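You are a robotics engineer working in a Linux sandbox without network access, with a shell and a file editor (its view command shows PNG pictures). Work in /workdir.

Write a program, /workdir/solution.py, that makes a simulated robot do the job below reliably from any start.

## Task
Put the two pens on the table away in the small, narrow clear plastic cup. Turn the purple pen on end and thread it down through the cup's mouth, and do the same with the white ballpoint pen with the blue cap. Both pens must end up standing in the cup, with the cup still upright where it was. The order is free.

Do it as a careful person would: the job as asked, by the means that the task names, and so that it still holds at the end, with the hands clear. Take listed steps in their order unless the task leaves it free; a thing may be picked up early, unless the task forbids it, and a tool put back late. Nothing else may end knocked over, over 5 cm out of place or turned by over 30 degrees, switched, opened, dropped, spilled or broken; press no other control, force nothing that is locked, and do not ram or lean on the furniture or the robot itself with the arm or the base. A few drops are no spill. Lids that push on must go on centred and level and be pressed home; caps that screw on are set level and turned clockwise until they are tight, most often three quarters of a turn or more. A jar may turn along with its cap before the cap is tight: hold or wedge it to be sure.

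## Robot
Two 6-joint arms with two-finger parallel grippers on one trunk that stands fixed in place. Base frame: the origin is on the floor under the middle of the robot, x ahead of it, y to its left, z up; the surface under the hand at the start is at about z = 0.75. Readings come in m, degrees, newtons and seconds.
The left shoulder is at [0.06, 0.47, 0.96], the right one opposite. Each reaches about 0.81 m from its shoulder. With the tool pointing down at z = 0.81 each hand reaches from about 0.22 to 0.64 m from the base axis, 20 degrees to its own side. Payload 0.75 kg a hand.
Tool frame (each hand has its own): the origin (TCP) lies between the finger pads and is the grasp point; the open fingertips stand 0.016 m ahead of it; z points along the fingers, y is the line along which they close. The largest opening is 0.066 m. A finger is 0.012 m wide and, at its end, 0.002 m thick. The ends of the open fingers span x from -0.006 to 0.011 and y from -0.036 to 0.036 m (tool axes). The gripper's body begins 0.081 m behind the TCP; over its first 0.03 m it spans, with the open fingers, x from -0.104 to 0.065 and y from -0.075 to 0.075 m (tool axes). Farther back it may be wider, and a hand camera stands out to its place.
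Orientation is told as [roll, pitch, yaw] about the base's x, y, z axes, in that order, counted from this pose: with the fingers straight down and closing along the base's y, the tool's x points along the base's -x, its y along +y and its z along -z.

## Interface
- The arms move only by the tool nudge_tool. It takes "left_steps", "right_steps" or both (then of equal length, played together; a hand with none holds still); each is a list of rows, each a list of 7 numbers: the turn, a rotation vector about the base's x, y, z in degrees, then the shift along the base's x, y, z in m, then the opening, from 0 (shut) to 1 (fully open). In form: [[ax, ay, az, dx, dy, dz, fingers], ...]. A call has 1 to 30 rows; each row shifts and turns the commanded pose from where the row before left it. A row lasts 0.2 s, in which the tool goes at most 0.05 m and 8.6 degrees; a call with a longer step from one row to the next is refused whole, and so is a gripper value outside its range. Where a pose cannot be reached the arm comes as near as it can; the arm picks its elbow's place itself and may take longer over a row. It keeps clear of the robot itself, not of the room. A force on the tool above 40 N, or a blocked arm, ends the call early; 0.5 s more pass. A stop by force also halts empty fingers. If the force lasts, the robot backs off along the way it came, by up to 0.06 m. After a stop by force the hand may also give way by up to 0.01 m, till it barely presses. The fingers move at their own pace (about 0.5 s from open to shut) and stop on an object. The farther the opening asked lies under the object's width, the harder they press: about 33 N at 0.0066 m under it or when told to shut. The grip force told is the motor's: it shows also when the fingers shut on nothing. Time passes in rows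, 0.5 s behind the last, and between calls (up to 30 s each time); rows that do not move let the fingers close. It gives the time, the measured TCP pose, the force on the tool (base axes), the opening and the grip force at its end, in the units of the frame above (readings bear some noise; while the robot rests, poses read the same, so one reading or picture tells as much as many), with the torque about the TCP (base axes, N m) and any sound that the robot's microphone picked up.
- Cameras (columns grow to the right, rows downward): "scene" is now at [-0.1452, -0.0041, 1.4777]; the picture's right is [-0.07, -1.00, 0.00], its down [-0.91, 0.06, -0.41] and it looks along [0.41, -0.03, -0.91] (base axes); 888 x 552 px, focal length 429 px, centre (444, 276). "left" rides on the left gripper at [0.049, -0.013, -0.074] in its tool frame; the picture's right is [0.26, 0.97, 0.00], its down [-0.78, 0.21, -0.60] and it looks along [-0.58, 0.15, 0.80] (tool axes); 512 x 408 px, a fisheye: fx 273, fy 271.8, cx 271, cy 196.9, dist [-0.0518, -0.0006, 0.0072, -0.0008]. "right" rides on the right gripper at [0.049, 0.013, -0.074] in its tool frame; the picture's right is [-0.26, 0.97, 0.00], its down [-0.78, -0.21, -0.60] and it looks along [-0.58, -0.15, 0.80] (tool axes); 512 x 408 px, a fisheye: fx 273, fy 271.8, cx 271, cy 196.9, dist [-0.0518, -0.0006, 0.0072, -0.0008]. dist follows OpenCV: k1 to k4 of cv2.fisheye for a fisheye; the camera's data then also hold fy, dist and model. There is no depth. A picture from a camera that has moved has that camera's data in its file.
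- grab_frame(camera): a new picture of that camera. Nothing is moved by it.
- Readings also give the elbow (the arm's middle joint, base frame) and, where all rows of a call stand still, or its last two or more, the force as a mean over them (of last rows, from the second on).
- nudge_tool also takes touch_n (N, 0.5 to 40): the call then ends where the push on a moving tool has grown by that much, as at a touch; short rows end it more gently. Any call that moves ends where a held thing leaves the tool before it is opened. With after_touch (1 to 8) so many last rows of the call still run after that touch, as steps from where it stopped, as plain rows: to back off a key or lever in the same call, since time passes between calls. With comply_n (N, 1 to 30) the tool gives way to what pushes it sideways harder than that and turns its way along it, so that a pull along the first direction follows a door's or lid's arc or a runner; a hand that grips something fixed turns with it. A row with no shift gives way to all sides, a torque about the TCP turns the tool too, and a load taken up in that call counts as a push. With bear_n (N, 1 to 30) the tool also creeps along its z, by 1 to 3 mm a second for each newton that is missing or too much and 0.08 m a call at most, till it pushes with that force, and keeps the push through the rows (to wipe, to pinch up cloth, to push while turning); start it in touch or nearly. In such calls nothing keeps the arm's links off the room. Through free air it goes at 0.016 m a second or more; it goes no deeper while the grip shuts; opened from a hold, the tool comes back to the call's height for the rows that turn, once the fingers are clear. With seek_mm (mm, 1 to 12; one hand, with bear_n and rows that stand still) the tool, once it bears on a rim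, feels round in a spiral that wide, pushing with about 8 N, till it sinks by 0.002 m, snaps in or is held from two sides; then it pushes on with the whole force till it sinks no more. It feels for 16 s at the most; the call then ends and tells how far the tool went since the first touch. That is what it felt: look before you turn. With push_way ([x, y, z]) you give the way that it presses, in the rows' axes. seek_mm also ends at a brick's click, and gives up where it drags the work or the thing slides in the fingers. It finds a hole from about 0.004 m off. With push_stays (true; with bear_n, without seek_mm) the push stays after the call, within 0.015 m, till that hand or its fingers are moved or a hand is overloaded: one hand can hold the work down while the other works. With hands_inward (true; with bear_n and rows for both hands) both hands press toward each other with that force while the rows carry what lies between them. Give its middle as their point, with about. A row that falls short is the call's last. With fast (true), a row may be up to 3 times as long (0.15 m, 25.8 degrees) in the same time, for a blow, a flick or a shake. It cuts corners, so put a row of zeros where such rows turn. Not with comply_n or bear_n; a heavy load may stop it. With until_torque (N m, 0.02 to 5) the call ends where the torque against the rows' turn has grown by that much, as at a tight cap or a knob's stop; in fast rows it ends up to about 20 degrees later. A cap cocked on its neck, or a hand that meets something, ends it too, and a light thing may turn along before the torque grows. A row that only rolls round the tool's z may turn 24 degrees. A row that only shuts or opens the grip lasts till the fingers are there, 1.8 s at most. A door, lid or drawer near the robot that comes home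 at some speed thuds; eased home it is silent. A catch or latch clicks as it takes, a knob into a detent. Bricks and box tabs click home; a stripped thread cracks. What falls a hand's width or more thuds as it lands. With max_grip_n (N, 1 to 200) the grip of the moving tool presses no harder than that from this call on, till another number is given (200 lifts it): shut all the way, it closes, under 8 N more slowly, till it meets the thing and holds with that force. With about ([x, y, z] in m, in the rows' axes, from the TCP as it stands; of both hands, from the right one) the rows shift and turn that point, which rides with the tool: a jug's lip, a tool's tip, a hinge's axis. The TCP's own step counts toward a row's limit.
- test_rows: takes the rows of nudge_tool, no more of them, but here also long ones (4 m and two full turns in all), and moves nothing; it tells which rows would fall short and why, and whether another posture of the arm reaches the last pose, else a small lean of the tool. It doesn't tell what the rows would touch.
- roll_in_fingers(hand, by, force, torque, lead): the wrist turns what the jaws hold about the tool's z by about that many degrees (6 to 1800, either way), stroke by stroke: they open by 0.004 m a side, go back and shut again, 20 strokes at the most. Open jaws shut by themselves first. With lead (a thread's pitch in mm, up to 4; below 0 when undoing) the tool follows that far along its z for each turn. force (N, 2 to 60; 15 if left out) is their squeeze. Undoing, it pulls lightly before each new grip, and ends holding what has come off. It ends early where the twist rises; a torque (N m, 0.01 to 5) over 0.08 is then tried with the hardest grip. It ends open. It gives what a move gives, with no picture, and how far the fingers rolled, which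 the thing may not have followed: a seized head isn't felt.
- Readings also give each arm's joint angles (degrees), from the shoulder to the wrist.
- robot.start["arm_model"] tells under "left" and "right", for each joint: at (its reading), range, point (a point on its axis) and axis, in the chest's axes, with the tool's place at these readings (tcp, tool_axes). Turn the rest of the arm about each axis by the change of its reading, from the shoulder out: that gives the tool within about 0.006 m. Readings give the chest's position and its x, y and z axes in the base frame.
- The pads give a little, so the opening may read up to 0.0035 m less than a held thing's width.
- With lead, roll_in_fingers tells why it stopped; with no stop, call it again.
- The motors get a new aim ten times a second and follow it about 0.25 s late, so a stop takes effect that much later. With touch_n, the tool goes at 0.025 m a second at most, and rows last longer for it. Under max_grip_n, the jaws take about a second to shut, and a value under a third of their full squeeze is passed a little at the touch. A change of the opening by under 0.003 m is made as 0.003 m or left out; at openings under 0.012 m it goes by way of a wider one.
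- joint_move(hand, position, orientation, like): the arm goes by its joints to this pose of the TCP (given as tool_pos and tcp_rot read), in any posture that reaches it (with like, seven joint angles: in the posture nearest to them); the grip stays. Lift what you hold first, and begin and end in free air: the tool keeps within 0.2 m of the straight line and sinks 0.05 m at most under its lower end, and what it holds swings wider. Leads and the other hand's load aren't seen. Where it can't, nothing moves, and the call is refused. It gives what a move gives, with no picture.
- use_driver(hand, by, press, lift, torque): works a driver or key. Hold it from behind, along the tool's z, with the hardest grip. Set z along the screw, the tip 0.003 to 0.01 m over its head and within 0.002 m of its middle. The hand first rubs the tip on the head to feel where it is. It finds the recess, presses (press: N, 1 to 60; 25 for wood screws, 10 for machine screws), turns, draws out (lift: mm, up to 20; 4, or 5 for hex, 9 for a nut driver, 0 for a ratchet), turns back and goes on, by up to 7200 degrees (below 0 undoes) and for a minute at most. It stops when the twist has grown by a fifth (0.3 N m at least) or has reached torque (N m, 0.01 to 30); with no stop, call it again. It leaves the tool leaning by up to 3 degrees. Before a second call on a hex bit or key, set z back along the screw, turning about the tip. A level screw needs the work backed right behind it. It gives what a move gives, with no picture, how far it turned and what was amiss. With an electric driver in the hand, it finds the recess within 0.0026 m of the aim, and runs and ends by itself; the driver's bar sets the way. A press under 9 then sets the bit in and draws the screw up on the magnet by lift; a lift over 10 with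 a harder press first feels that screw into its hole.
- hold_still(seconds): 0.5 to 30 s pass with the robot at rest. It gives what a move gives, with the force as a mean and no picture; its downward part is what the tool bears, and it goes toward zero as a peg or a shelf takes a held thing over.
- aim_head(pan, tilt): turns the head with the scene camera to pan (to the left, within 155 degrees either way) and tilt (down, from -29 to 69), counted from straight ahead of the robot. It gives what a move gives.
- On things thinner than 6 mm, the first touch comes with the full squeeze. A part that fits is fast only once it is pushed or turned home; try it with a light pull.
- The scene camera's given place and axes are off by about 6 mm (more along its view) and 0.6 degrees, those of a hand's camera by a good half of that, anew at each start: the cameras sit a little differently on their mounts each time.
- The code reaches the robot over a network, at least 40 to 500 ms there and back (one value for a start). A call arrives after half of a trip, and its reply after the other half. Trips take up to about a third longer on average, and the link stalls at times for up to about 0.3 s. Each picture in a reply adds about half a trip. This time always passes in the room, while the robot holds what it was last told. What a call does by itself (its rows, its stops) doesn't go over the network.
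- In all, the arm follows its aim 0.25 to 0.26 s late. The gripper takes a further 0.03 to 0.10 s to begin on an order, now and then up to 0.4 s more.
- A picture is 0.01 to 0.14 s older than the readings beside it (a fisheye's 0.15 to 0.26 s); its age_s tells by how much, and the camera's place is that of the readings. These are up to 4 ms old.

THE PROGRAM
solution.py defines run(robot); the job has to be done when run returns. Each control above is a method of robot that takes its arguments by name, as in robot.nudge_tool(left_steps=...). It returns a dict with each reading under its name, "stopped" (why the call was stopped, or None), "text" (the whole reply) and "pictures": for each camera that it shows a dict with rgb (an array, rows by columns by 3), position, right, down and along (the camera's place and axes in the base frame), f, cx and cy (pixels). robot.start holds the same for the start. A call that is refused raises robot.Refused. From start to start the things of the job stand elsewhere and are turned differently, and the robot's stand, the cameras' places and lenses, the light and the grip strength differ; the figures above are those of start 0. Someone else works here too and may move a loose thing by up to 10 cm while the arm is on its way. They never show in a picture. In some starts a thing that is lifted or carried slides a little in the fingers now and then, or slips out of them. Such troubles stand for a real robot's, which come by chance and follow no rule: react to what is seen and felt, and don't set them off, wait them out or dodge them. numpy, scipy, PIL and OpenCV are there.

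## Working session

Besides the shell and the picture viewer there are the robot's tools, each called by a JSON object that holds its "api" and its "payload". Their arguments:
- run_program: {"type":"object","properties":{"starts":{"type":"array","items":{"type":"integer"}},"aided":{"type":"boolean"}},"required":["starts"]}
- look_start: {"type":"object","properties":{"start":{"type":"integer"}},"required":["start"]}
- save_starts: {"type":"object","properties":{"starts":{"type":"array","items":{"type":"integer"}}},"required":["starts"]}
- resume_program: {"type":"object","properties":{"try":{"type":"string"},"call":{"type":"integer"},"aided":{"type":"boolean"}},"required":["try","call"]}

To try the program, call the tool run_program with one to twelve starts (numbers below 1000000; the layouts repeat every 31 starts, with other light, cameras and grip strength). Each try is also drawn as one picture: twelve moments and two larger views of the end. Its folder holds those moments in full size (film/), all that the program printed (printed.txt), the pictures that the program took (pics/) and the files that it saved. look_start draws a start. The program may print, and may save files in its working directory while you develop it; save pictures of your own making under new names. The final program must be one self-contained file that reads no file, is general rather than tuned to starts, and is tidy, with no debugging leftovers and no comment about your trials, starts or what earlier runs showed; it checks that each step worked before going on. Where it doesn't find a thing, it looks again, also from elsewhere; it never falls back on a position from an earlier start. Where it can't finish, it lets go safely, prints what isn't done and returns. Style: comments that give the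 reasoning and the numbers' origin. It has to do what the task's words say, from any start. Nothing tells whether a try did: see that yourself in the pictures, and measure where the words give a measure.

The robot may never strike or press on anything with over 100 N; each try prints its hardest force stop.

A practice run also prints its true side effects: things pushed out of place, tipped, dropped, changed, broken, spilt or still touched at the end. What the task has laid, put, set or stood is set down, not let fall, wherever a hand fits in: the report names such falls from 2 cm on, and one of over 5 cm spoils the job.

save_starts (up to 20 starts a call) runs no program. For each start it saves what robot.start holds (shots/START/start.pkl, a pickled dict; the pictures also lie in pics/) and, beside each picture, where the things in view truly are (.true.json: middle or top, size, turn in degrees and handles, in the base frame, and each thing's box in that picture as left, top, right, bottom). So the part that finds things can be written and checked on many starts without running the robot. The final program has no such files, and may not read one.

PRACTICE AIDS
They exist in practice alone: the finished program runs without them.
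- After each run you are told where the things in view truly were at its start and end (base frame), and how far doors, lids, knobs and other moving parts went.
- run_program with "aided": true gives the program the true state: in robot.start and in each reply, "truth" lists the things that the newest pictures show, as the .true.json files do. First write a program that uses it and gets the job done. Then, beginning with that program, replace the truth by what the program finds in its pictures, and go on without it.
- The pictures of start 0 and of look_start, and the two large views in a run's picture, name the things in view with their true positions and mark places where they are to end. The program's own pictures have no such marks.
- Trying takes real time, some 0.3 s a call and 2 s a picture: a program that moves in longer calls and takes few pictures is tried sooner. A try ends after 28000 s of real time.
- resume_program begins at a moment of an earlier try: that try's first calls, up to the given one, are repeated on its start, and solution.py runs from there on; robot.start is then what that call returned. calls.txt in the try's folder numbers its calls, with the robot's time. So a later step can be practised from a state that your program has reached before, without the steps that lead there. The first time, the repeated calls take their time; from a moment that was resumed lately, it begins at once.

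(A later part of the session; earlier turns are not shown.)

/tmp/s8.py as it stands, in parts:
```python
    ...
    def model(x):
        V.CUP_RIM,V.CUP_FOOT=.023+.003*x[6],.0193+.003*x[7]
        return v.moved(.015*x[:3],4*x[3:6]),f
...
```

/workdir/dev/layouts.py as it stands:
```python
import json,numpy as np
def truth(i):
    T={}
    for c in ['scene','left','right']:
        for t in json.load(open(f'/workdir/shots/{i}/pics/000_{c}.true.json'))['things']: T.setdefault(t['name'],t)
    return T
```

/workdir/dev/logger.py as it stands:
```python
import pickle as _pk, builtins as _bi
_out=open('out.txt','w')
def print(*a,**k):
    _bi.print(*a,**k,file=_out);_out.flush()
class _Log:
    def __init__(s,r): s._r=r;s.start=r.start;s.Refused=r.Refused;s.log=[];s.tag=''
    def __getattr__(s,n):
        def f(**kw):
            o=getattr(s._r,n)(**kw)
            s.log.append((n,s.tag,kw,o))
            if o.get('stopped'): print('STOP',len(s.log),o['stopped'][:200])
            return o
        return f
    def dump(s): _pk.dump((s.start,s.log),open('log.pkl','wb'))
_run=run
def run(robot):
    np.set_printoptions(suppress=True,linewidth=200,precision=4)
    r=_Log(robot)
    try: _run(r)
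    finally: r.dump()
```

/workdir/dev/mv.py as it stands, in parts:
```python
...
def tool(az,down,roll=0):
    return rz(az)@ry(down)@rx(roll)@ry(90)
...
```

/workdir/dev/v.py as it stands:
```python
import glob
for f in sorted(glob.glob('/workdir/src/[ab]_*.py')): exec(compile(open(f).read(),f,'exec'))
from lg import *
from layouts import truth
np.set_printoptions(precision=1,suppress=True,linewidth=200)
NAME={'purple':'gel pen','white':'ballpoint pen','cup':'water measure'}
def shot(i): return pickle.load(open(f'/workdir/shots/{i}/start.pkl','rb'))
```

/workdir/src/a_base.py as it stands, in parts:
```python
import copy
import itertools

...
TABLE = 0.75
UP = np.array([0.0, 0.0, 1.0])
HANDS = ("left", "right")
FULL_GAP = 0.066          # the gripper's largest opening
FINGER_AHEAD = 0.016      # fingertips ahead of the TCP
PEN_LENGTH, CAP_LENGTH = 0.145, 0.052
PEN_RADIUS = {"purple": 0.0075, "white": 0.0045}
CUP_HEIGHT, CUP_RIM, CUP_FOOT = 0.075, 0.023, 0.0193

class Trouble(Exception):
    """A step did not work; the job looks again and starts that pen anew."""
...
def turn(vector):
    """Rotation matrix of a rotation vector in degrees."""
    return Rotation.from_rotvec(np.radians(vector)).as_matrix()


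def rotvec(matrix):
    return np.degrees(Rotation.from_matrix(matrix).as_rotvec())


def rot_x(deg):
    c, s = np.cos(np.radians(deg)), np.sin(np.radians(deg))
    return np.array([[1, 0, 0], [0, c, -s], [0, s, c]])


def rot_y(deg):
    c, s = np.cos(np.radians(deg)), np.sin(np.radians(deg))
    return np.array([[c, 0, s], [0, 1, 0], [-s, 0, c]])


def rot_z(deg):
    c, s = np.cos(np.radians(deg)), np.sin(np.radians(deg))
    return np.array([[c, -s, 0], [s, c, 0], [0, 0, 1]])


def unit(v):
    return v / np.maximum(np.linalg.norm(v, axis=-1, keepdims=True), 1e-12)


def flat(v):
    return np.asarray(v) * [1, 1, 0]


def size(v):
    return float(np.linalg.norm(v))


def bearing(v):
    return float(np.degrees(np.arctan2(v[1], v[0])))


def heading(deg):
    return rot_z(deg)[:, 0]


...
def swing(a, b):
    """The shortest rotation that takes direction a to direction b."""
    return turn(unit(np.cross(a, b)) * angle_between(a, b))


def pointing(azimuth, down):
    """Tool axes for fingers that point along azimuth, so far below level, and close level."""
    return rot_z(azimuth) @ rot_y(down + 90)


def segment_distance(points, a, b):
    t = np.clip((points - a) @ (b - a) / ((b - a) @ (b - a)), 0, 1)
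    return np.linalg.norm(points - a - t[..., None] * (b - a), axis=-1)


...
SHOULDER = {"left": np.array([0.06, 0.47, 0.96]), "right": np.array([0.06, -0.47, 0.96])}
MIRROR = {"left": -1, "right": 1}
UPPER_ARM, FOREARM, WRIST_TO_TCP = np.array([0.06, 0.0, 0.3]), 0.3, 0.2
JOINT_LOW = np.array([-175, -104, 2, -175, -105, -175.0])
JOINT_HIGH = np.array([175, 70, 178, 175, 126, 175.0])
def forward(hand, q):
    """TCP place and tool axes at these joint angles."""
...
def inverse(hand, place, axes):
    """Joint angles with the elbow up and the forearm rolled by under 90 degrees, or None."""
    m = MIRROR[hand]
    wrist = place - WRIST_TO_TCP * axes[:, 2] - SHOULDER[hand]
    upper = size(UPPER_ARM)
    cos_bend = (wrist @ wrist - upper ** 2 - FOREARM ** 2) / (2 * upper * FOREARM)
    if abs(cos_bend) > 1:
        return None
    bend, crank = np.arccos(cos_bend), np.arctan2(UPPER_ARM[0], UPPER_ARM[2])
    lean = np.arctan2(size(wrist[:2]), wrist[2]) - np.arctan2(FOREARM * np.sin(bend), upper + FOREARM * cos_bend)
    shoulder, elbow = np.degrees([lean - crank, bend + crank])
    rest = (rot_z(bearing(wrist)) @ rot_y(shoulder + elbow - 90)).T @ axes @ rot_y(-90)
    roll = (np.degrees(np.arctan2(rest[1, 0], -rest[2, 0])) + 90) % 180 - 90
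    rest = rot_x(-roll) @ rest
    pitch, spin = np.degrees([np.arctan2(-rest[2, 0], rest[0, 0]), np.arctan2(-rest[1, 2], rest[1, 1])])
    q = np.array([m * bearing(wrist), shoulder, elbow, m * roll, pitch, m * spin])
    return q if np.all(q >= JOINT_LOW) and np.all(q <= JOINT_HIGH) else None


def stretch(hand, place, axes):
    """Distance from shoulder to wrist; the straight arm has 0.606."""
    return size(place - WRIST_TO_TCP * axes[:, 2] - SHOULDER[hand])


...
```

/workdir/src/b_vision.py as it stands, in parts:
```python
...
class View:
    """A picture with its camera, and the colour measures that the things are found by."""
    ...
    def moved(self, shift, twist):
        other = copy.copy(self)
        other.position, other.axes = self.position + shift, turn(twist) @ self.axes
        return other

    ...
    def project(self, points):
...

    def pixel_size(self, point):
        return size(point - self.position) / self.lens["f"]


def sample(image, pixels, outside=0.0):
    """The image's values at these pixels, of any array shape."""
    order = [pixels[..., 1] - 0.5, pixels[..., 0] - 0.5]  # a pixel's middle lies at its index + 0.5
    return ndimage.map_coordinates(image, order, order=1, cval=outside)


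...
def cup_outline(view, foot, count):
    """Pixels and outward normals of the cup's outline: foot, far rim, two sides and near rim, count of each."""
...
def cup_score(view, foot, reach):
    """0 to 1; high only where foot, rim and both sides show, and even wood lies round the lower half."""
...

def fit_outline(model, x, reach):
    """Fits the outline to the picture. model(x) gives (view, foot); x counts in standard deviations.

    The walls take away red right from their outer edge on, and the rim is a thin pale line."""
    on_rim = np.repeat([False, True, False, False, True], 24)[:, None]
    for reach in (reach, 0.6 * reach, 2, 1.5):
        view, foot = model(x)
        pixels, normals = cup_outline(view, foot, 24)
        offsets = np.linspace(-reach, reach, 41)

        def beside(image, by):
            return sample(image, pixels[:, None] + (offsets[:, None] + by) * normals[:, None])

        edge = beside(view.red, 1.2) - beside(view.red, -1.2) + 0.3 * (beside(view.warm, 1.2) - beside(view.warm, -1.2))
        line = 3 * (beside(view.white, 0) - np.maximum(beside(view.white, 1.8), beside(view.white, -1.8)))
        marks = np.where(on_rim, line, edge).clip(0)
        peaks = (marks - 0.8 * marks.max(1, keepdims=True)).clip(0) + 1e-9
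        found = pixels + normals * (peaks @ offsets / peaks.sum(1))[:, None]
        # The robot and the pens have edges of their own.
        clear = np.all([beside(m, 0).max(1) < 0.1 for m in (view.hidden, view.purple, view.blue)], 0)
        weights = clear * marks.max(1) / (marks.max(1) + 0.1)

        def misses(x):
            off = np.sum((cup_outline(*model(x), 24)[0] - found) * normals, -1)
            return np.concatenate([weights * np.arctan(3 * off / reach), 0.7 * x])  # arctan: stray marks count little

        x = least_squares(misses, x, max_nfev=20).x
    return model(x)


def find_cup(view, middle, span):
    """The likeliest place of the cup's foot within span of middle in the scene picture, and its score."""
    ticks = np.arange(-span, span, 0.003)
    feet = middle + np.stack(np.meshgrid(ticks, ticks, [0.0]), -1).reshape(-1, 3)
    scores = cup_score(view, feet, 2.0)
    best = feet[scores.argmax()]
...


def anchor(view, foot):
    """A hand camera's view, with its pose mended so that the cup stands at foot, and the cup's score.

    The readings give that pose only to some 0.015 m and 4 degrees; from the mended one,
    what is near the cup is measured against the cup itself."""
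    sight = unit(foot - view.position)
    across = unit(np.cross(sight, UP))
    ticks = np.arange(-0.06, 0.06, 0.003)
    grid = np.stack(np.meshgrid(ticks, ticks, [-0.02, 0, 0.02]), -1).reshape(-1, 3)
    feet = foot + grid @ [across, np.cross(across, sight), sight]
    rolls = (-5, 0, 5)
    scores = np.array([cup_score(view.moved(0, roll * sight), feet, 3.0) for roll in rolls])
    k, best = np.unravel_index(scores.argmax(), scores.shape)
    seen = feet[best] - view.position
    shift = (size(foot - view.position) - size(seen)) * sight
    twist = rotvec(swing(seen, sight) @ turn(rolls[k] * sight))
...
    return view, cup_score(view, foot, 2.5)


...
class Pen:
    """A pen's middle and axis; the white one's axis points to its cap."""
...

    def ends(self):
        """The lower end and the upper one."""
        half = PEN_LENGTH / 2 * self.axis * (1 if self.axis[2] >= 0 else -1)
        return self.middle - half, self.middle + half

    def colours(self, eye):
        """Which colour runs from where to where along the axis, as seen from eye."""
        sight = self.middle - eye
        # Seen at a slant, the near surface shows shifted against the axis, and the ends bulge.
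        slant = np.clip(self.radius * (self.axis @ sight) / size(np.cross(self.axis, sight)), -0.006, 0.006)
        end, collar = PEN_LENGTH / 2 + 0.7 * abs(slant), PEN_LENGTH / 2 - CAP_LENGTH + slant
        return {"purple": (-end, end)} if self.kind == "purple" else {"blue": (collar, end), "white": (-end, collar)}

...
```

```bash
cd /workdir
cat > dev/build.sh <<'E'
#!/bin/sh
cd /workdir
cat src/a_base.py src/b_vision.py src/c_plan.py src/d_job.py > solution.py
[ "$1" = log ] && cat dev/logger.py >> solution.py
python3 -m py_compile solution.py && wc -l solution.py
E
chmod +x dev/build.sh
python3 - <<'E'
s=open('/workdir/src/a_base.py').read()
s=s.replace('''    """Joint angles with the elbow up and the forearm rolled by under 90 degrees, or None."""''',
'''    """Joint angles with the elbow up and the wrist bent to its positive side, or None.

    Rows cannot take the wrist through its straight position, so all postures keep to that side."""''')
s=s.replace("roll = (np.degrees(np.arctan2(rest[1, 0], -rest[2, 0])) + 90) % 180 - 90","roll = np.degrees(np.arctan2(rest[1, 0], -rest[2, 0]))")
a=s.index('def stretch(');
s=s[:a]+'''def strain(hand, place, axes):
    """0 where the arm reaches this pose with room for corrections, 1 at the last that is allowed, else inf."""
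    q = inverse(hand, place, axes)
    if q is None:
        return np.inf
    stretch = size(place - WRIST_TO_TCP * axes[:, 2] - SHOULDER[hand])  # the straight arm has 0.606
    worst = max(0, (stretch - 0.54) / 0.055, (25 - q[4]) / 13, 1 - (min(*(q - JOINT_LOW)[[1, 3, 5]], *(JOINT_HIGH - q)) - 4) / 14)
    return worst ** 2 if worst <= 1 else np.inf


# ---------------------------------------------------------------- one arm
class Arm:
    """Keeps book of the commanded pose (aim), which the rows of nudge_tool count from."""

    def __init__(self, robot, hand, readings):
        self.robot, self.hand, self.readings = robot, hand, readings
        self.aim, self.aim_axes = self.place, self.axes
        self.opening = min(1.0, self.gap / FULL_GAP)
        self.held = None  # the pen in the fingers, in tool axes

    @property
    def place(self):
        return np.array(self.readings[self.hand + "_tool_pos"])

    @property
    def axes(self):
        roll, pitch, yaw = self.readings[self.hand + "_tcp_rot"]
        return rot_z(yaw) @ rot_y(pitch) @ rot_x(roll) @ np.diag([-1.0, 1.0, -1.0])

    @property
    def joints(self):
        return np.delete(np.array(self.readings[self.hand + "_joint angles"], float), 2)

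    @property
    def gap(self):
        return self.readings[self.hand + "_finger_gap"]

    @property
    def push(self):
        """The upward force on the tool."""
        return self.readings[self.hand + "_force"][2]

    def play(self, poses, step=0.04, rest=0, **options):
        """Command these (place, axes) poses one after the other, at most step and 8 degrees a row."""
        rows = []
        for place, axes in poses:
            twist, shift = rotvec(axes @ self.aim_axes.T), place - self.aim
            n = int(max(size(shift) / step, size(twist) / 8)) + 1
            rows += [[*map(float, twist / n), *map(float, shift / n), self.opening]] * n
            self.aim, self.aim_axes = place, axes
        rows += [[0.0] * 6 + [self.opening]] * rest
        for first in range(0, len(rows), 30):
            try:
                reply = self.robot.nudge_tool(**{self.hand + "_steps": rows[first:first + 30]}, **options)
                self.readings.update(reply)
                fault = reply["stopped"] or ("out of reach" if "out of reach" in reply["text"] else None)
            except self.robot.Refused as refusal:
                fault = str(refusal)
            if self.held is not None and self.gap < self.held.radius:
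                self.held, fault = None, "the pen has slipped out"
            if fault:
                # After a stop the robot commands about the pose that it has got to.
                self.aim, self.aim_axes = self.place, self.axes
                raise Trouble(f"{self.hand} arm: {fault}")

    def shift(self, by, step=0.03):
        self.play([(self.aim + by, self.aim_axes)], step)

    def sweep(self, postures):
        """Move evenly in the joints through these postures: no joint runs into its end that way."""
        poses = []
        for start, end in zip(postures, postures[1:]):
            fine = [forward(self.hand, q) for q in np.linspace(start, end, 21)]
            # The fastest twentieth sets the pace: 0.035 m or 7.5 degrees a row, and 9 degrees in a joint.
            pace = max(max(size(b[0] - a[0]) / 0.035, size(rotvec(b[1] @ a[1].T)) / 7.5) for a, b in zip(fine, fine[1:]))
            n = int(max(20 * pace, np.abs(end - start).max() / 9)) + 1
            poses += [forward(self.hand, q) for q in np.linspace(start, end, n + 1)[1:]]
        self.play(poses, rest=1)

    def go(self, place, axes, point=np.zeros(3), step=0.015, rounds=4):
        """Bring the readings to this pose; what counts is point (tool axes).

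        Friction leaves the tool some millimetres off its command, so what is missing is added to it."""
        for gain in [1.0] + [0.7] * (rounds - 1):
            miss = place + axes @ point - self.place - self.axes @ point
            twist = rotvec(axes @ self.axes.T)
            if size(miss) < 0.0012 and size(twist) < 1.5:
                break
            if size(self.aim - self.place) > 0.035:
                raise Trouble(f"{self.hand} arm: it does not follow")
            new_axes = turn(gain * twist) @ self.aim_axes if size(twist) > 1 else self.aim_axes
            self.play([(self.aim + miss + (self.aim_axes - new_axes) @ point, new_axes)], step, rest=1)

    def fingers(self, gap, rest=3, **options):
        self.opening = float(min(1.0, gap / FULL_GAP))
        self.play([], rest=rest, **options)

    def touch_down(self):
        """Sink in small steps till the table pushes back, then ease off. The arm gives 2.5 N a millimetre."""
        free = self.push
        for _ in range(16):
            self.shift(-0.0025 * UP)
            if self.push > free + 7:
                return self.shift(0.002 * UP)
        raise Trouble(f"{self.hand} arm: no table felt")
'''
s=s.replace("CUP_HEIGHT, CUP_RIM, CUP_FOOT = 0.075, 0.023, 0.0193","""CUP_HEIGHT, CUP_RIM, CUP_FOOT = 0.075, 0.023, 0.0193   # height and outer radii
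CUP_FLOOR, CUP_WALL = 0.0035, 0.002                    # thicknesses, the wall's rounded up
CLUTTER = TABLE + 0.09    # stamp, bowl and stapler all end below this height""")
open('/workdir/src/a_base.py','w').write(s)

s=open('/workdir/src/b_vision.py').read()
a=s.index('def fit_outline');b=s.index('def find_cup')
s=s[:a]+'''def cup_marks(view, foot, reach):
    """The outline's pixels as found within reach of the expected ones, with normals and weights.

    The walls take away red right from their outer edge on, and the rim is a thin pale line."""
    pixels, normals = cup_outline(view, foot, 24)
    offsets = np.linspace(-reach, reach, 41)

    def beside(image, by):
        return sample(image, pixels[:, None] + (offsets[:, None] + by) * normals[:, None])

    edge = beside(view.red, 1.2) - beside(view.red, -1.2) + 0.3 * (beside(view.warm, 1.2) - beside(view.warm, -1.2))
    line = 3 * (beside(view.white, 0) - np.maximum(beside(view.white, 1.8), beside(view.white, -1.8)))
    marks = np.where(np.repeat([False, True, False, False, True], 24)[:, None], line, edge).clip(0)
    peaks = (marks - 0.8 * marks.max(1, keepdims=True)).clip(0) + 1e-9
    # The robot and the pens have edges of their own.
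    clear = np.all([beside(image, 0).max(1) < 0.1 for image in (view.hidden, view.purple, view.blue)], 0)
    found = pixels + normals * (peaks @ offsets / peaks.sum(1))[:, None]
    return found, normals, clear * marks.max(1) / (marks.max(1) + 0.1)


def fit_outline(model, x, reach):
    """Fits the outline to the pictures. model(x) gives (views, foot); x counts in standard deviations."""
    for reach in (reach, 0.6 * reach, 2, 1.5):
        views, foot = model(x)
        marks = [cup_marks(view, foot, reach) for view in views]

        def misses(x):
            views, foot = model(x)
            return np.concatenate([0.7 * x] + [  # by the arctan, stray marks count little
                weights * np.arctan(3 / reach * np.sum((cup_outline(view, foot, 24)[0] - found) * normals, -1))
                for view, (found, normals, weights) in zip(views, marks)])

        x = least_squares(misses, x, max_nfev=20).x
    return model(x)


def fit_cup(views, foot):
    return fit_outline(lambda x: (views, foot + 0.005 * np.append(x, 0)), np.zeros(2), 3)[1]


'''+s[b:]
s=s.replace('''    best = feet[scores.argmax()]
    return fit_outline(lambda x: (view, best + 0.01 * np.append(x, 0)), np.zeros(2), 3)[1], scores.max()
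''','''    return fit_cup([view], feet[scores.argmax()]), scores.max()
''')
s=s.replace('''    view = fit_outline(lambda x: (view.moved(0.015 * x[:3], 4 * x[3:]), foot), np.append(shift / 0.015, twist / 4), 6)[0]
    return view, cup_score(view, foot, 2.5)''','''    (mended,), _ = fit_outline(lambda x: ([view.moved(0.015 * x[:3], 4 * x[3:])], foot), np.append(shift / 0.015, twist / 4), 6)
    return mended, cup_score(mended, foot, 2.5)''')
s=s.replace('''    def ends(self):
        """The lower end and the upper one."""
        half = PEN_LENGTH / 2 * self.axis * (1 if self.axis[2] >= 0 else -1)
        return self.middle - half, self.middle + half
''','''    def ends(self):
        """The lower end and the upper one."""
        half = PEN_LENGTH / 2 * self.axis * (1 if self.axis[2] >= 0 else -1)
        return self.middle - half, self.middle + half

    def out_of(self, place, axes):
        """This pen, given in the axes of a tool with this pose, in the base frame."""
        return Pen(self.kind, place + axes @ self.middle, axes @ self.axis)

    def into(self, place, axes):
        return Pen(self.kind, axes.T @ (self.middle - place), axes.T @ self.axis)
''')
s=s.replace('''    def pixel_size(self, point):
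        return size(point - self.position) / self.lens["f"]
''','''    def pixel_size(self, point):
        return size(point - self.position) / self.lens["f"]

    @functools.cached_property
    def bare(self):
        """1 where the picture shows plain wood: warm in colour and without sharp edges."""
        rough = cv2.morphologyEx(self.light, cv2.MORPH_GRADIENT, np.ones((3, 3)))
        return ((self.warm > 0.12) & (rough < 0.14) & (self.purple < 0.05)).astype(np.float32)
''')
open('/workdir/src/b_vision.py','w').write(s)
E
sed -i 's/^import itertools/import functools\nimport itertools/' src/a_base.py
cat > src/c_plan.py <<'E'


# ---------------------------------------------------------------- plans
GRIP_FROM_MIDDLE = 0.048  # 0.025 m under the upper end: the fingers stay 0.04 m over the rim
PEN_AHEAD = 0.011         # a pen picked off the table lies so far ahead of the TCP
OPEN_GAP = 0.036          # 0.01 m of play on each side of the thicker pen
HOVER = 0.11              # the fingertips clear the clutter from here
OVER_PENS = 0.16          # over the table: above a pen that stands in the cup

# Balls (x, y, z, radius; tool axes) round the fingers, the rail, both cameras and the wrist.
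HAND_BALLS = np.array([(0, side * y, z, r) for side in (-1, 1) for y, z, r in
                       [(0.019, 0.008, 0.008), (0.025, -0.02, 0.015), (0.033, -0.055, 0.022), (0.052, -0.1, 0.03)]]
                      + [(0, 0, -0.1, 0.035), (0.045, 0, -0.088, 0.026), (-0.08, 0, -0.11, 0.03),
                         (0, 0, -0.15, 0.04), (0, 0, -0.2, 0.04)])

Grasp = collections.namedtuple("Grasp", "cost hand end slant")


def balls(place, axes, held=None):
    """Middles and radii of the balls round a hand and its pen."""
    local = HAND_BALLS
    if held is not None:
        local = np.vstack([local, np.column_stack([np.linspace(*held.ends(), 7), np.full(7, 0.01)])])
    return place + local[:, :3] @ axes.T, local[:, 3]


def cup_room(points, radii, cup, filled):
    """Least distance of these balls from the cup and from where a pen in it may lean."""
    room = segment_distance(points, cup, cup + (CUP_HEIGHT - 0.01) * UP) - CUP_RIM
    if filled:
        room = np.minimum(room, segment_distance(points, cup, cup + (PEN_LENGTH - 0.02) * UP) - 0.035)
    return float(np.min(room - radii))


def route(hand, start, goal, held, cup, filled):
    """Postures from start to goal, with the shoulder raised on the way as far as clutter and cup ask."""
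    def room(q):
        points, radii = balls(*forward(hand, q), held)
        over_clutter = np.min(points[:, 2] - radii) - CLUTTER
        return over_clutter if cup is None else min(over_clutter, cup_room(points, radii, cup, filled) - 0.015)

    def shortfall(postures):
        # The ends themselves may be tighter than the 0.025 m that the way in between is to keep.
        legs = [min(room(q) for q in np.linspace(a, b, 25)) for a, b in zip(postures, postures[1:])]
        return max(0.0, 0.025 - legs[1], min(room(start), 0.025) - 0.005 - legs[0], min(room(goal), 0.025) - 0.005 - legs[2])

    shoulder = np.eye(6)[1]
    lifts = sorted(itertools.product((0, 8, 16, 26, 38), repeat=2), key=sum)
    return min(([start, start - a * shoulder, goal - b * shoulder, goal] for a, b in lifts), key=shortfall)


def grasp_pose(pen, end, slant):
    """Tool pose on a lying pen; end * axis is to point down later.

    The fingers slant toward that end, so that the wrist is higher than the TCP once the pen is upright.
    That end lies on the side of the small camera, which then hangs less deep than the large one would."""
    down = end * pen.axis
    axes = pointing(bearing(-down), 90 + slant)
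    return flat(pen.middle - GRIP_FROM_MIDDLE * down - PEN_AHEAD * axes[:, 2]) + (TABLE + FINGER_AHEAD) * UP, axes


def held_pen(kind, end, slant):
    """The pen in tool axes after such a grasp."""
    down = rot_y(-slant)[:, 0]
    return Pen(kind, PEN_AHEAD * UP + GRIP_FROM_MIDDLE * down, end * down)


def carrying(held, tip, up, axes):
    """The tool pose nearest to these axes with the held pen's lower end at tip and the pen along up."""
    down = held.axis * np.sign(held.axis[0])  # the lower end is on the tool's +x side
    axes = swing(axes @ down, -up) @ axes
    return tip - axes @ (held.middle + PEN_LENGTH / 2 * down), axes


def waiting_tip(cup, azimuth):
    """Where the pen waits, upright, while the cup is looked at."""
    return cup + OVER_PENS * UP - 0.11 * heading(azimuth)


def approaches(hand, held, cup, eye):
    """(cost, azimuth) of the ways for this hand to hold its pen in the cup, the best first.

    Coming straight from the shoulder the wrist would be straight, and the rail would hide the pen from eye."""
    ways = []
    for aside in (12, 18, 24, 32, 42, -18, -28):
        azimuth = bearing(cup - SHOULDER[hand]) + MIRROR[hand] * aside
        level = pointing(azimuth, 0)
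        # The loaded wrist sags, so the tool may have to be tipped up by 12 degrees to stand the pen upright.
        tipped = unit(UP - 0.2 * heading(azimuth))
        poses = [carrying(held, tip, up, level) for up in (UP, tipped)
                 for tip in (cup + 0.005 * heading(azimuth), cup + OVER_PENS * UP, waiting_tip(cup, azimuth))]
        points, radii = balls(*poses[1])
        in_sight = np.min(segment_distance(points, eye, cup + (OVER_PENS + 0.03) * UP) - radii)
        cost = max(strain(hand, *pose) for pose in poses) + abs(aside - 22) / 60 + max(0, 1 - in_sight / 0.02)
        ways.append((cost, azimuth))
    return sorted(way for way in ways if np.isfinite(way[0]))


def grasp_cost(hand, pen, end, slant, cup, filled, others):
    """What speaks against this grasp: the arm's reach, and the cup or another pen near the hand."""
    place, axes = grasp_pose(pen, end, slant)
    cost = max(strain(hand, place, axes), strain(hand, place + HOVER * UP, axes)) + abs(slant - 10) / 30
    points, radii = balls(place, axes)
    rooms = [cup_room(*balls(place + h * UP, axes), cup, filled) for h in (0, 0.035, 0.07, HOVER)]
    rooms += [np.min(segment_distance(points, *other.ends()) - radii) - other.radius + 0.012 for other in others]
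    return cost + 2 * max(0, 1 - min(rooms) / 0.045) ** 2 if min(rooms) > 0.004 else np.inf


def grasps(pen, cup, filled, others, view):
    """The ways to pick this pen up, the best first. One after which that hand cannot reach the cup costs 10 more."""
    found = []
    for hand, end, slant in itertools.product(HANDS, (1, -1), (5, 10, 18, 28)):
        cost = grasp_cost(hand, pen, end, slant, cup, filled, others)
        if np.isfinite(cost):
            ways = approaches(hand, held_pen(pen.kind, end, slant), cup, view.position)
            # What is not bare wood under the low parts of the hand may be in its way.
            points, radii = balls(*grasp_pose(pen, end, slant))
            under = flat(points[points[:, 2] - radii < CLUTTER]) + TABLE * UP
            under = under[segment_distance(under, *pen.ends()) > 0.016]
            cost += 0.25 * np.sum(1 - sample(view.bare, view.project(under)))
            # With the blue cap down, the end that has to find the mouth is plain to see.
            cost += 0.5 * (pen.kind == "white" and end < 0)
            found.append(Grasp(cost + (ways[0][0] if ways else 10), hand, end, slant))
    return sorted(found)


def free_place(hand, kind, end, slant, cup, filled, others, view):
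    """A bare place where this hand can lay its pen, and from where it is best taken to the cup."""
    places = []
    for x, y, azimuth in itertools.product(np.arange(0.3, 0.56, 0.04), np.arange(-0.28, 0.29, 0.04), range(0, 360, 45)):
        pen = Pen(kind, np.array([x, y, TABLE + PEN_RADIUS[kind]]), heading(azimuth))
        patch = np.linspace(-0.11, 0.11, 30)[:, None, None] * pen.axis + np.linspace(-0.05, 0.05, 15)[:, None] * heading(azimuth + 90)
        covered = 1 - sample(view.bare, view.project(pen.middle + patch)).mean()
        if covered < 0.1 and segment_distance(cup, *pen.ends()) > 0.08:
            cost = 30 * covered + grasp_cost(hand, pen, end, slant, cup, filled, others)
            places += [(cost + 3 * abs(y), pen)] if np.isfinite(cost) else []
    places = [(cost + min([g.cost for g in grasps(pen, cup, filled, others, view)] + [20]), pen)
              for cost, pen in sorted(places, key=lambda place: place[0])[:30]]
    return min(places, key=lambda place: place[0])[1] if places else None


def lookouts(hand, cup):
    """Poses from which this hand's camera sees the cup and a pen above it between the open fingers."""
    poses = []
    for aside, height in ((10, 0.19), (28, 0.2), (-8, 0.22), (0, 0.17)):
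        axes = pointing(bearing(cup - SHOULDER[hand]) + MIRROR[hand] * aside, 64)
        # The camera sits 0.013 m off the middle, so the gap between the fingers shows what lies a bit aside.
        place = cup + height * UP - 0.155 * unit(flat(axes[:, 2])) + MIRROR[hand] * 0.012 * axes[:, 1]
        for back in (0, 0.04, 0.08, 0.12):
            if strain(hand, place - back * unit(flat(axes[:, 2])), axes) < np.inf:
                poses.append((place - back * unit(flat(axes[:, 2])), axes))
                break
    return poses


def inner_radius(height):
    return CUP_FOOT - CUP_WALL + (CUP_RIM - CUP_FOOT) * height / CUP_HEIGHT


def first_stand(cup, radius, azimuth):
    """(entry in the mouth, place on the floor, direction) for the first pen: through the middle
    of the mouth to the wall that lies toward azimuth, and leaning on that way, to leave room for the second."""
    out = heading(azimuth)
    return cup + CUP_HEIGHT * UP, cup + CUP_FLOOR * UP + (inner_radius(0) - radius - 0.0035) * out, unit(UP + 0.07 * out)


def second_stand(cup, radius, other, azimuth):
    """The same for the second pen: the line that keeps best clear of the wall and the first pen, fingers included."""
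    ticks, leans = np.arange(-0.012, 0.0121, 0.0015), np.arange(-0.16, 0.161, 0.04)
    x, y, a, b = (g.ravel() for g in np.meshgrid(ticks, ticks, leans, leans))
    floors, ups = cup + np.column_stack([x, y, np.full(len(x), CUP_FLOOR)]), np.column_stack([a, b, np.ones(len(x))])

    def tight(room):
        return np.exp(-room / 0.003)

    def from_other(points):
        return segment_distance(points, *other.ends()) - other.radius

    # Brushing the wall or the other pen does no harm, but a pen that lands on the rim tips the cup.
    cost = 12 * (a ** 2 + b ** 2)
    for height, weight in ((CUP_FLOOR, 1), (CUP_HEIGHT, 6)):
        off = np.linalg.norm(flat(floors + (height - CUP_FLOOR) * ups - cup), axis=1)
        cost += weight * tight(inner_radius(height) - radius - off)
    for height in np.linspace(0.005, PEN_LENGTH, 8):
        cost += 0.3 * tight(from_other(floors + height * ups) - radius)
    for back, side in itertools.product((-0.004, 0.012, 0.03), (-1, 1)):
        finger = -back * heading(azimuth) + side * (radius + 0.005 + 0.3 * back) * heading(azimuth + 90)
        cost += 0.5 * tight(from_other(floors + (PEN_LENGTH / 2 + GRIP_FROM_MIDDLE) * ups + finger) - 0.004)
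    best = cost.argmin()
    return floors[best] + (CUP_HEIGHT - CUP_FLOOR) * ups[best], floors[best], unit(ups[best])
E
sed -i 's/^import copy/import collections\nimport copy/' src/a_base.py
sed -i "s/\[ab\]_/[abc]_/" dev/v.py
cat > /tmp/s9.py <<'E'
import sys,time; sys.path.insert(0,'/workdir/dev')
from v import *
for i in range(31):
    s=shot(i);v=View(s['pictures']['scene']);T=truth(i);t=time.time()
    c=np.array(T['water measure']['centre']);c[2]=.75
    P={k:Pen(k,np.array(T[NAME[k]]['centre']),heading(T[NAME[k]]['yaw']+90)) for k in PEN_RADIUS}
    out='%2d cup %.2f %5.2f'%(i,c[0],c[1])
    for k in P:
        o=[P[j] for j in P if j!=k]
        out+=' | %s d%.3f'%(k[0],segment_distance(c,*P[k].ends()))
        for filled in (0,1):
            g=grasps(P[k],c,filled,[] if filled else o,v)
            out+=' %4.1f %s%2d %2d'%(g[0].cost,g[0].hand[0],g[0].end,g[0].slant) if g else ' none       '
        w=approaches(g[0].hand,held_pen(k,g[0].end,g[0].slant),c,v.position) if g else []
        out+=' az%4d %.1f'%(MIRROR[g[0].hand]*(w[0][1]-bearing(c-SHOULDER[g[0].hand])),w[0][0]) if w else ' -         '
    print(out,[len(lookouts(h,c)) for h in HANDS])
E
python3 /tmp/s9.py
```

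```text
 0 cup 0.35  0.02 | p d0.083  0.5 r 1 10  0.6 r 1 10 az  32 0.2 | w d0.119  0.3 l 1 10  0.3 l 1 10 az  32 0.3 [4, 4]
 1 cup 0.52  0.04 | p d0.202  0.2 r 1 10  0.2 r 1 10 az  24 0.1 | w d0.078  0.0 l 1 10  0.0 l 1 10 az  24 0.0 [4, 4]
 2 cup 0.36 -0.01 | p d0.151  1.0 r-1 18  1.0 r-1 18 az  32 0.2 | w d0.093  1.2 l-1  5  1.2 l-1  5 az  32 0.2 [4, 4]
 3 cup 0.50 -0.04 | p d0.154  0.2 r 1 10  0.5 r 1 10 az  24 0.1 | w d0.186  0.3 l 1 10  0.3 l 1 10 az  24 0.1 [4, 4]
 4 cup 0.49 -0.01 | p d0.172  0.5 r-1 10  0.5 r-1 10 az  24 0.0 | w d0.144  0.9 l 1  5  0.9 l 1  5 az  24 0.1 [4, 4]
 5 cup 0.57  0.00 | p d0.081  0.4 r-1 10  0.4 r-1 10 az  18 0.1 | w d0.218  0.1 l 1 10  0.1 l 1 10 az  18 0.1 [4, 4]
 6 cup 0.59  0.00 | p d0.086  0.4 r 1 10  0.4 r 1 10 az  18 0.2 | w d0.185  0.8 r 1 10  0.8 r 1 10 az  18 0.2 [4, 4]
 7 cup 0.54 -0.02 | p d0.163  0.5 r-1 10  0.5 r-1 10 az  24 0.0 | w d0.195  0.7 l 1 10  0.7 l 1 10 az  24 0.1 [4, 4]
 8 cup 0.34  0.10 | p d0.254  0.3 r-1 10  0.3 r-1 10 az  24 0.0 | w d0.120  0.0 r 1 10  0.5 r 1 18 az  24 0.0 [4, 4]
 9 cup 0.58  0.03 | p d0.192  0.9 r-1 18  0.9 r-1 18 az  18 0.1 | w d0.192  0.1 l 1 10  0.1 l 1 10 az  24 0.1 [4, 4]
10 cup 0.49  0.02 | p d0.088  1.1 r-1 18  2.3 r-1 28 az  24 0.0 | w d0.107  0.1 l 1 10  0.1 l 1 10 az  23 0.1 [4, 4]
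11 cup 0.56 -0.02 | p d0.270  0.1 r-1 10  0.1 r-1 10 az  24 0.0 | w d0.103  0.6 l-1 10  0.6 l-1 10 az  18 0.1 [4, 4]
12 cup 0.45  0.11 | p d0.242  0.8 r 1 10  0.8 r 1 10 az  18 0.1 | w d0.065  2.0 l-1 28  2.8 l-1 28 az  24 0.0 [4, 4]
13 cup 0.53 -0.05 | p d0.169  0.0 r-1 10  0.0 r-1 10 az  24 0.0 | w d0.194  0.1 l 1 10  0.1 l 1 10 az  18 0.1 [4, 4]
14 cup 0.45 -0.08 | p d0.116  0.5 r 1 10  0.6 r-1 10 az  31 0.2 | w d0.219  0.0 l 1 10  0.0 l 1 10 az  24 0.0 [4, 4]
15 cup 0.57 -0.03 | p d0.191  0.1 r-1 10  0.1 r-1 10 az  24 0.0 | w d0.151  0.7 l-1 10  0.7 l-1 10 az  18 0.2 [4, 4]
16 cup 0.58  0.05 | p d0.186  1.0 r 1 18  1.0 r 1 18 az  18 0.3 | w d0.218  0.0 l 1 10  0.0 l 1 10 az  24 0.0 [4, 4]
17 cup 0.41  0.11 | p d0.322  0.1 r 1 10  0.1 r 1 10 az  23 0.1 | w d0.087  0.9 r-1 10  0.9 r-1 10 az  23 0.1 [4, 4]
18 cup 0.50 -0.02 | p d0.218  0.3 r 1  5  0.3 r 1  5 az  24 0.1 | w d0.074  0.6 l-1 10  0.6 l-1 10 az  24 0.0 [4, 4]
19 cup 0.39  0.02 | p d0.140  0.3 r 1  5  0.4 r 1  5 az  31 0.2 | w d0.115  0.5 l 1 10  0.7 l-1 10 az  31 0.2 [4, 4]
20 cup 0.49  0.01 | p d0.099  1.1 r 1 28  2.1 r 1 28 az  24 0.0 | w d0.129  1.3 l-1 10  1.4 l 1 10 az  23 0.1 [4, 4]
21 cup 0.54  0.08 | p d0.229  0.4 r 1 10  0.4 r 1 10 az  18 0.4 | w d0.187  0.6 r 1 10  0.6 r 1 10 az  18 0.4 [4, 4]
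22 cup 0.61 -0.11 | p d0.190  0.0 r 1 10  0.0 r 1 10 az  24 0.0 | w d0.201  1.2 r 1 28  1.2 r 1 28 az  24 0.0 [4, 4]
23 cup 0.37 -0.12 | p d0.112  0.7 r 1 10  1.4 r 1 10 az  41 0.5 | w d0.115  1.0 l-1 18  1.0 l-1 18 az  24 0.0 [4, 4]
24 cup 0.36 -0.07 | p d0.081  2.0 r-1  5 none        -          | w d0.189  0.8 l-1 10  0.8 l-1 10 az  24 0.1 [4, 4]
25 cup 0.52  0.11 | p d0.265  1.1 r 1 10  1.1 r 1 10 az  12 0.6 | w d0.072  0.9 l 1 18  0.9 l 1 18 az  24 0.1 [4, 4]
26 cup 0.37 -0.01 | p d0.092  0.7 r 1 10  0.7 r 1 10 az  31 0.2 | w d0.108  1.2 l 1  5  1.7 l-1 10 az  31 0.2 [4, 4]
27 cup 0.61  0.01 | p d0.299  0.7 r-1 18  0.7 r-1 18 az  18 0.2 | w d0.135  0.3 l 1 10  0.3 l 1 10 az  18 0.3 [4, 4]
28 cup 0.52  0.09 | p d0.202  0.6 r 1 18  0.6 r 1 18 az  18 0.1 | w d0.134  0.8 l-1 10  1.7 l-1  5 az  31 0.2 [4, 4]
29 cup 0.60  0.05 | p d0.304  0.9 r-1 10  0.9 r-1 10 az  12 0.6 | w d0.210  0.7 l 1 10  0.7 l 1 10 az  24 0.1 [4, 4]
30 cup 0.35 -0.08 | p d0.135  0.7 r-1 10  0.7 r-1 10 az  42 0.4 | w d0.247  0.6 l 1 10  0.6 l 1 10 az  23 0.1 [4, 4]
```

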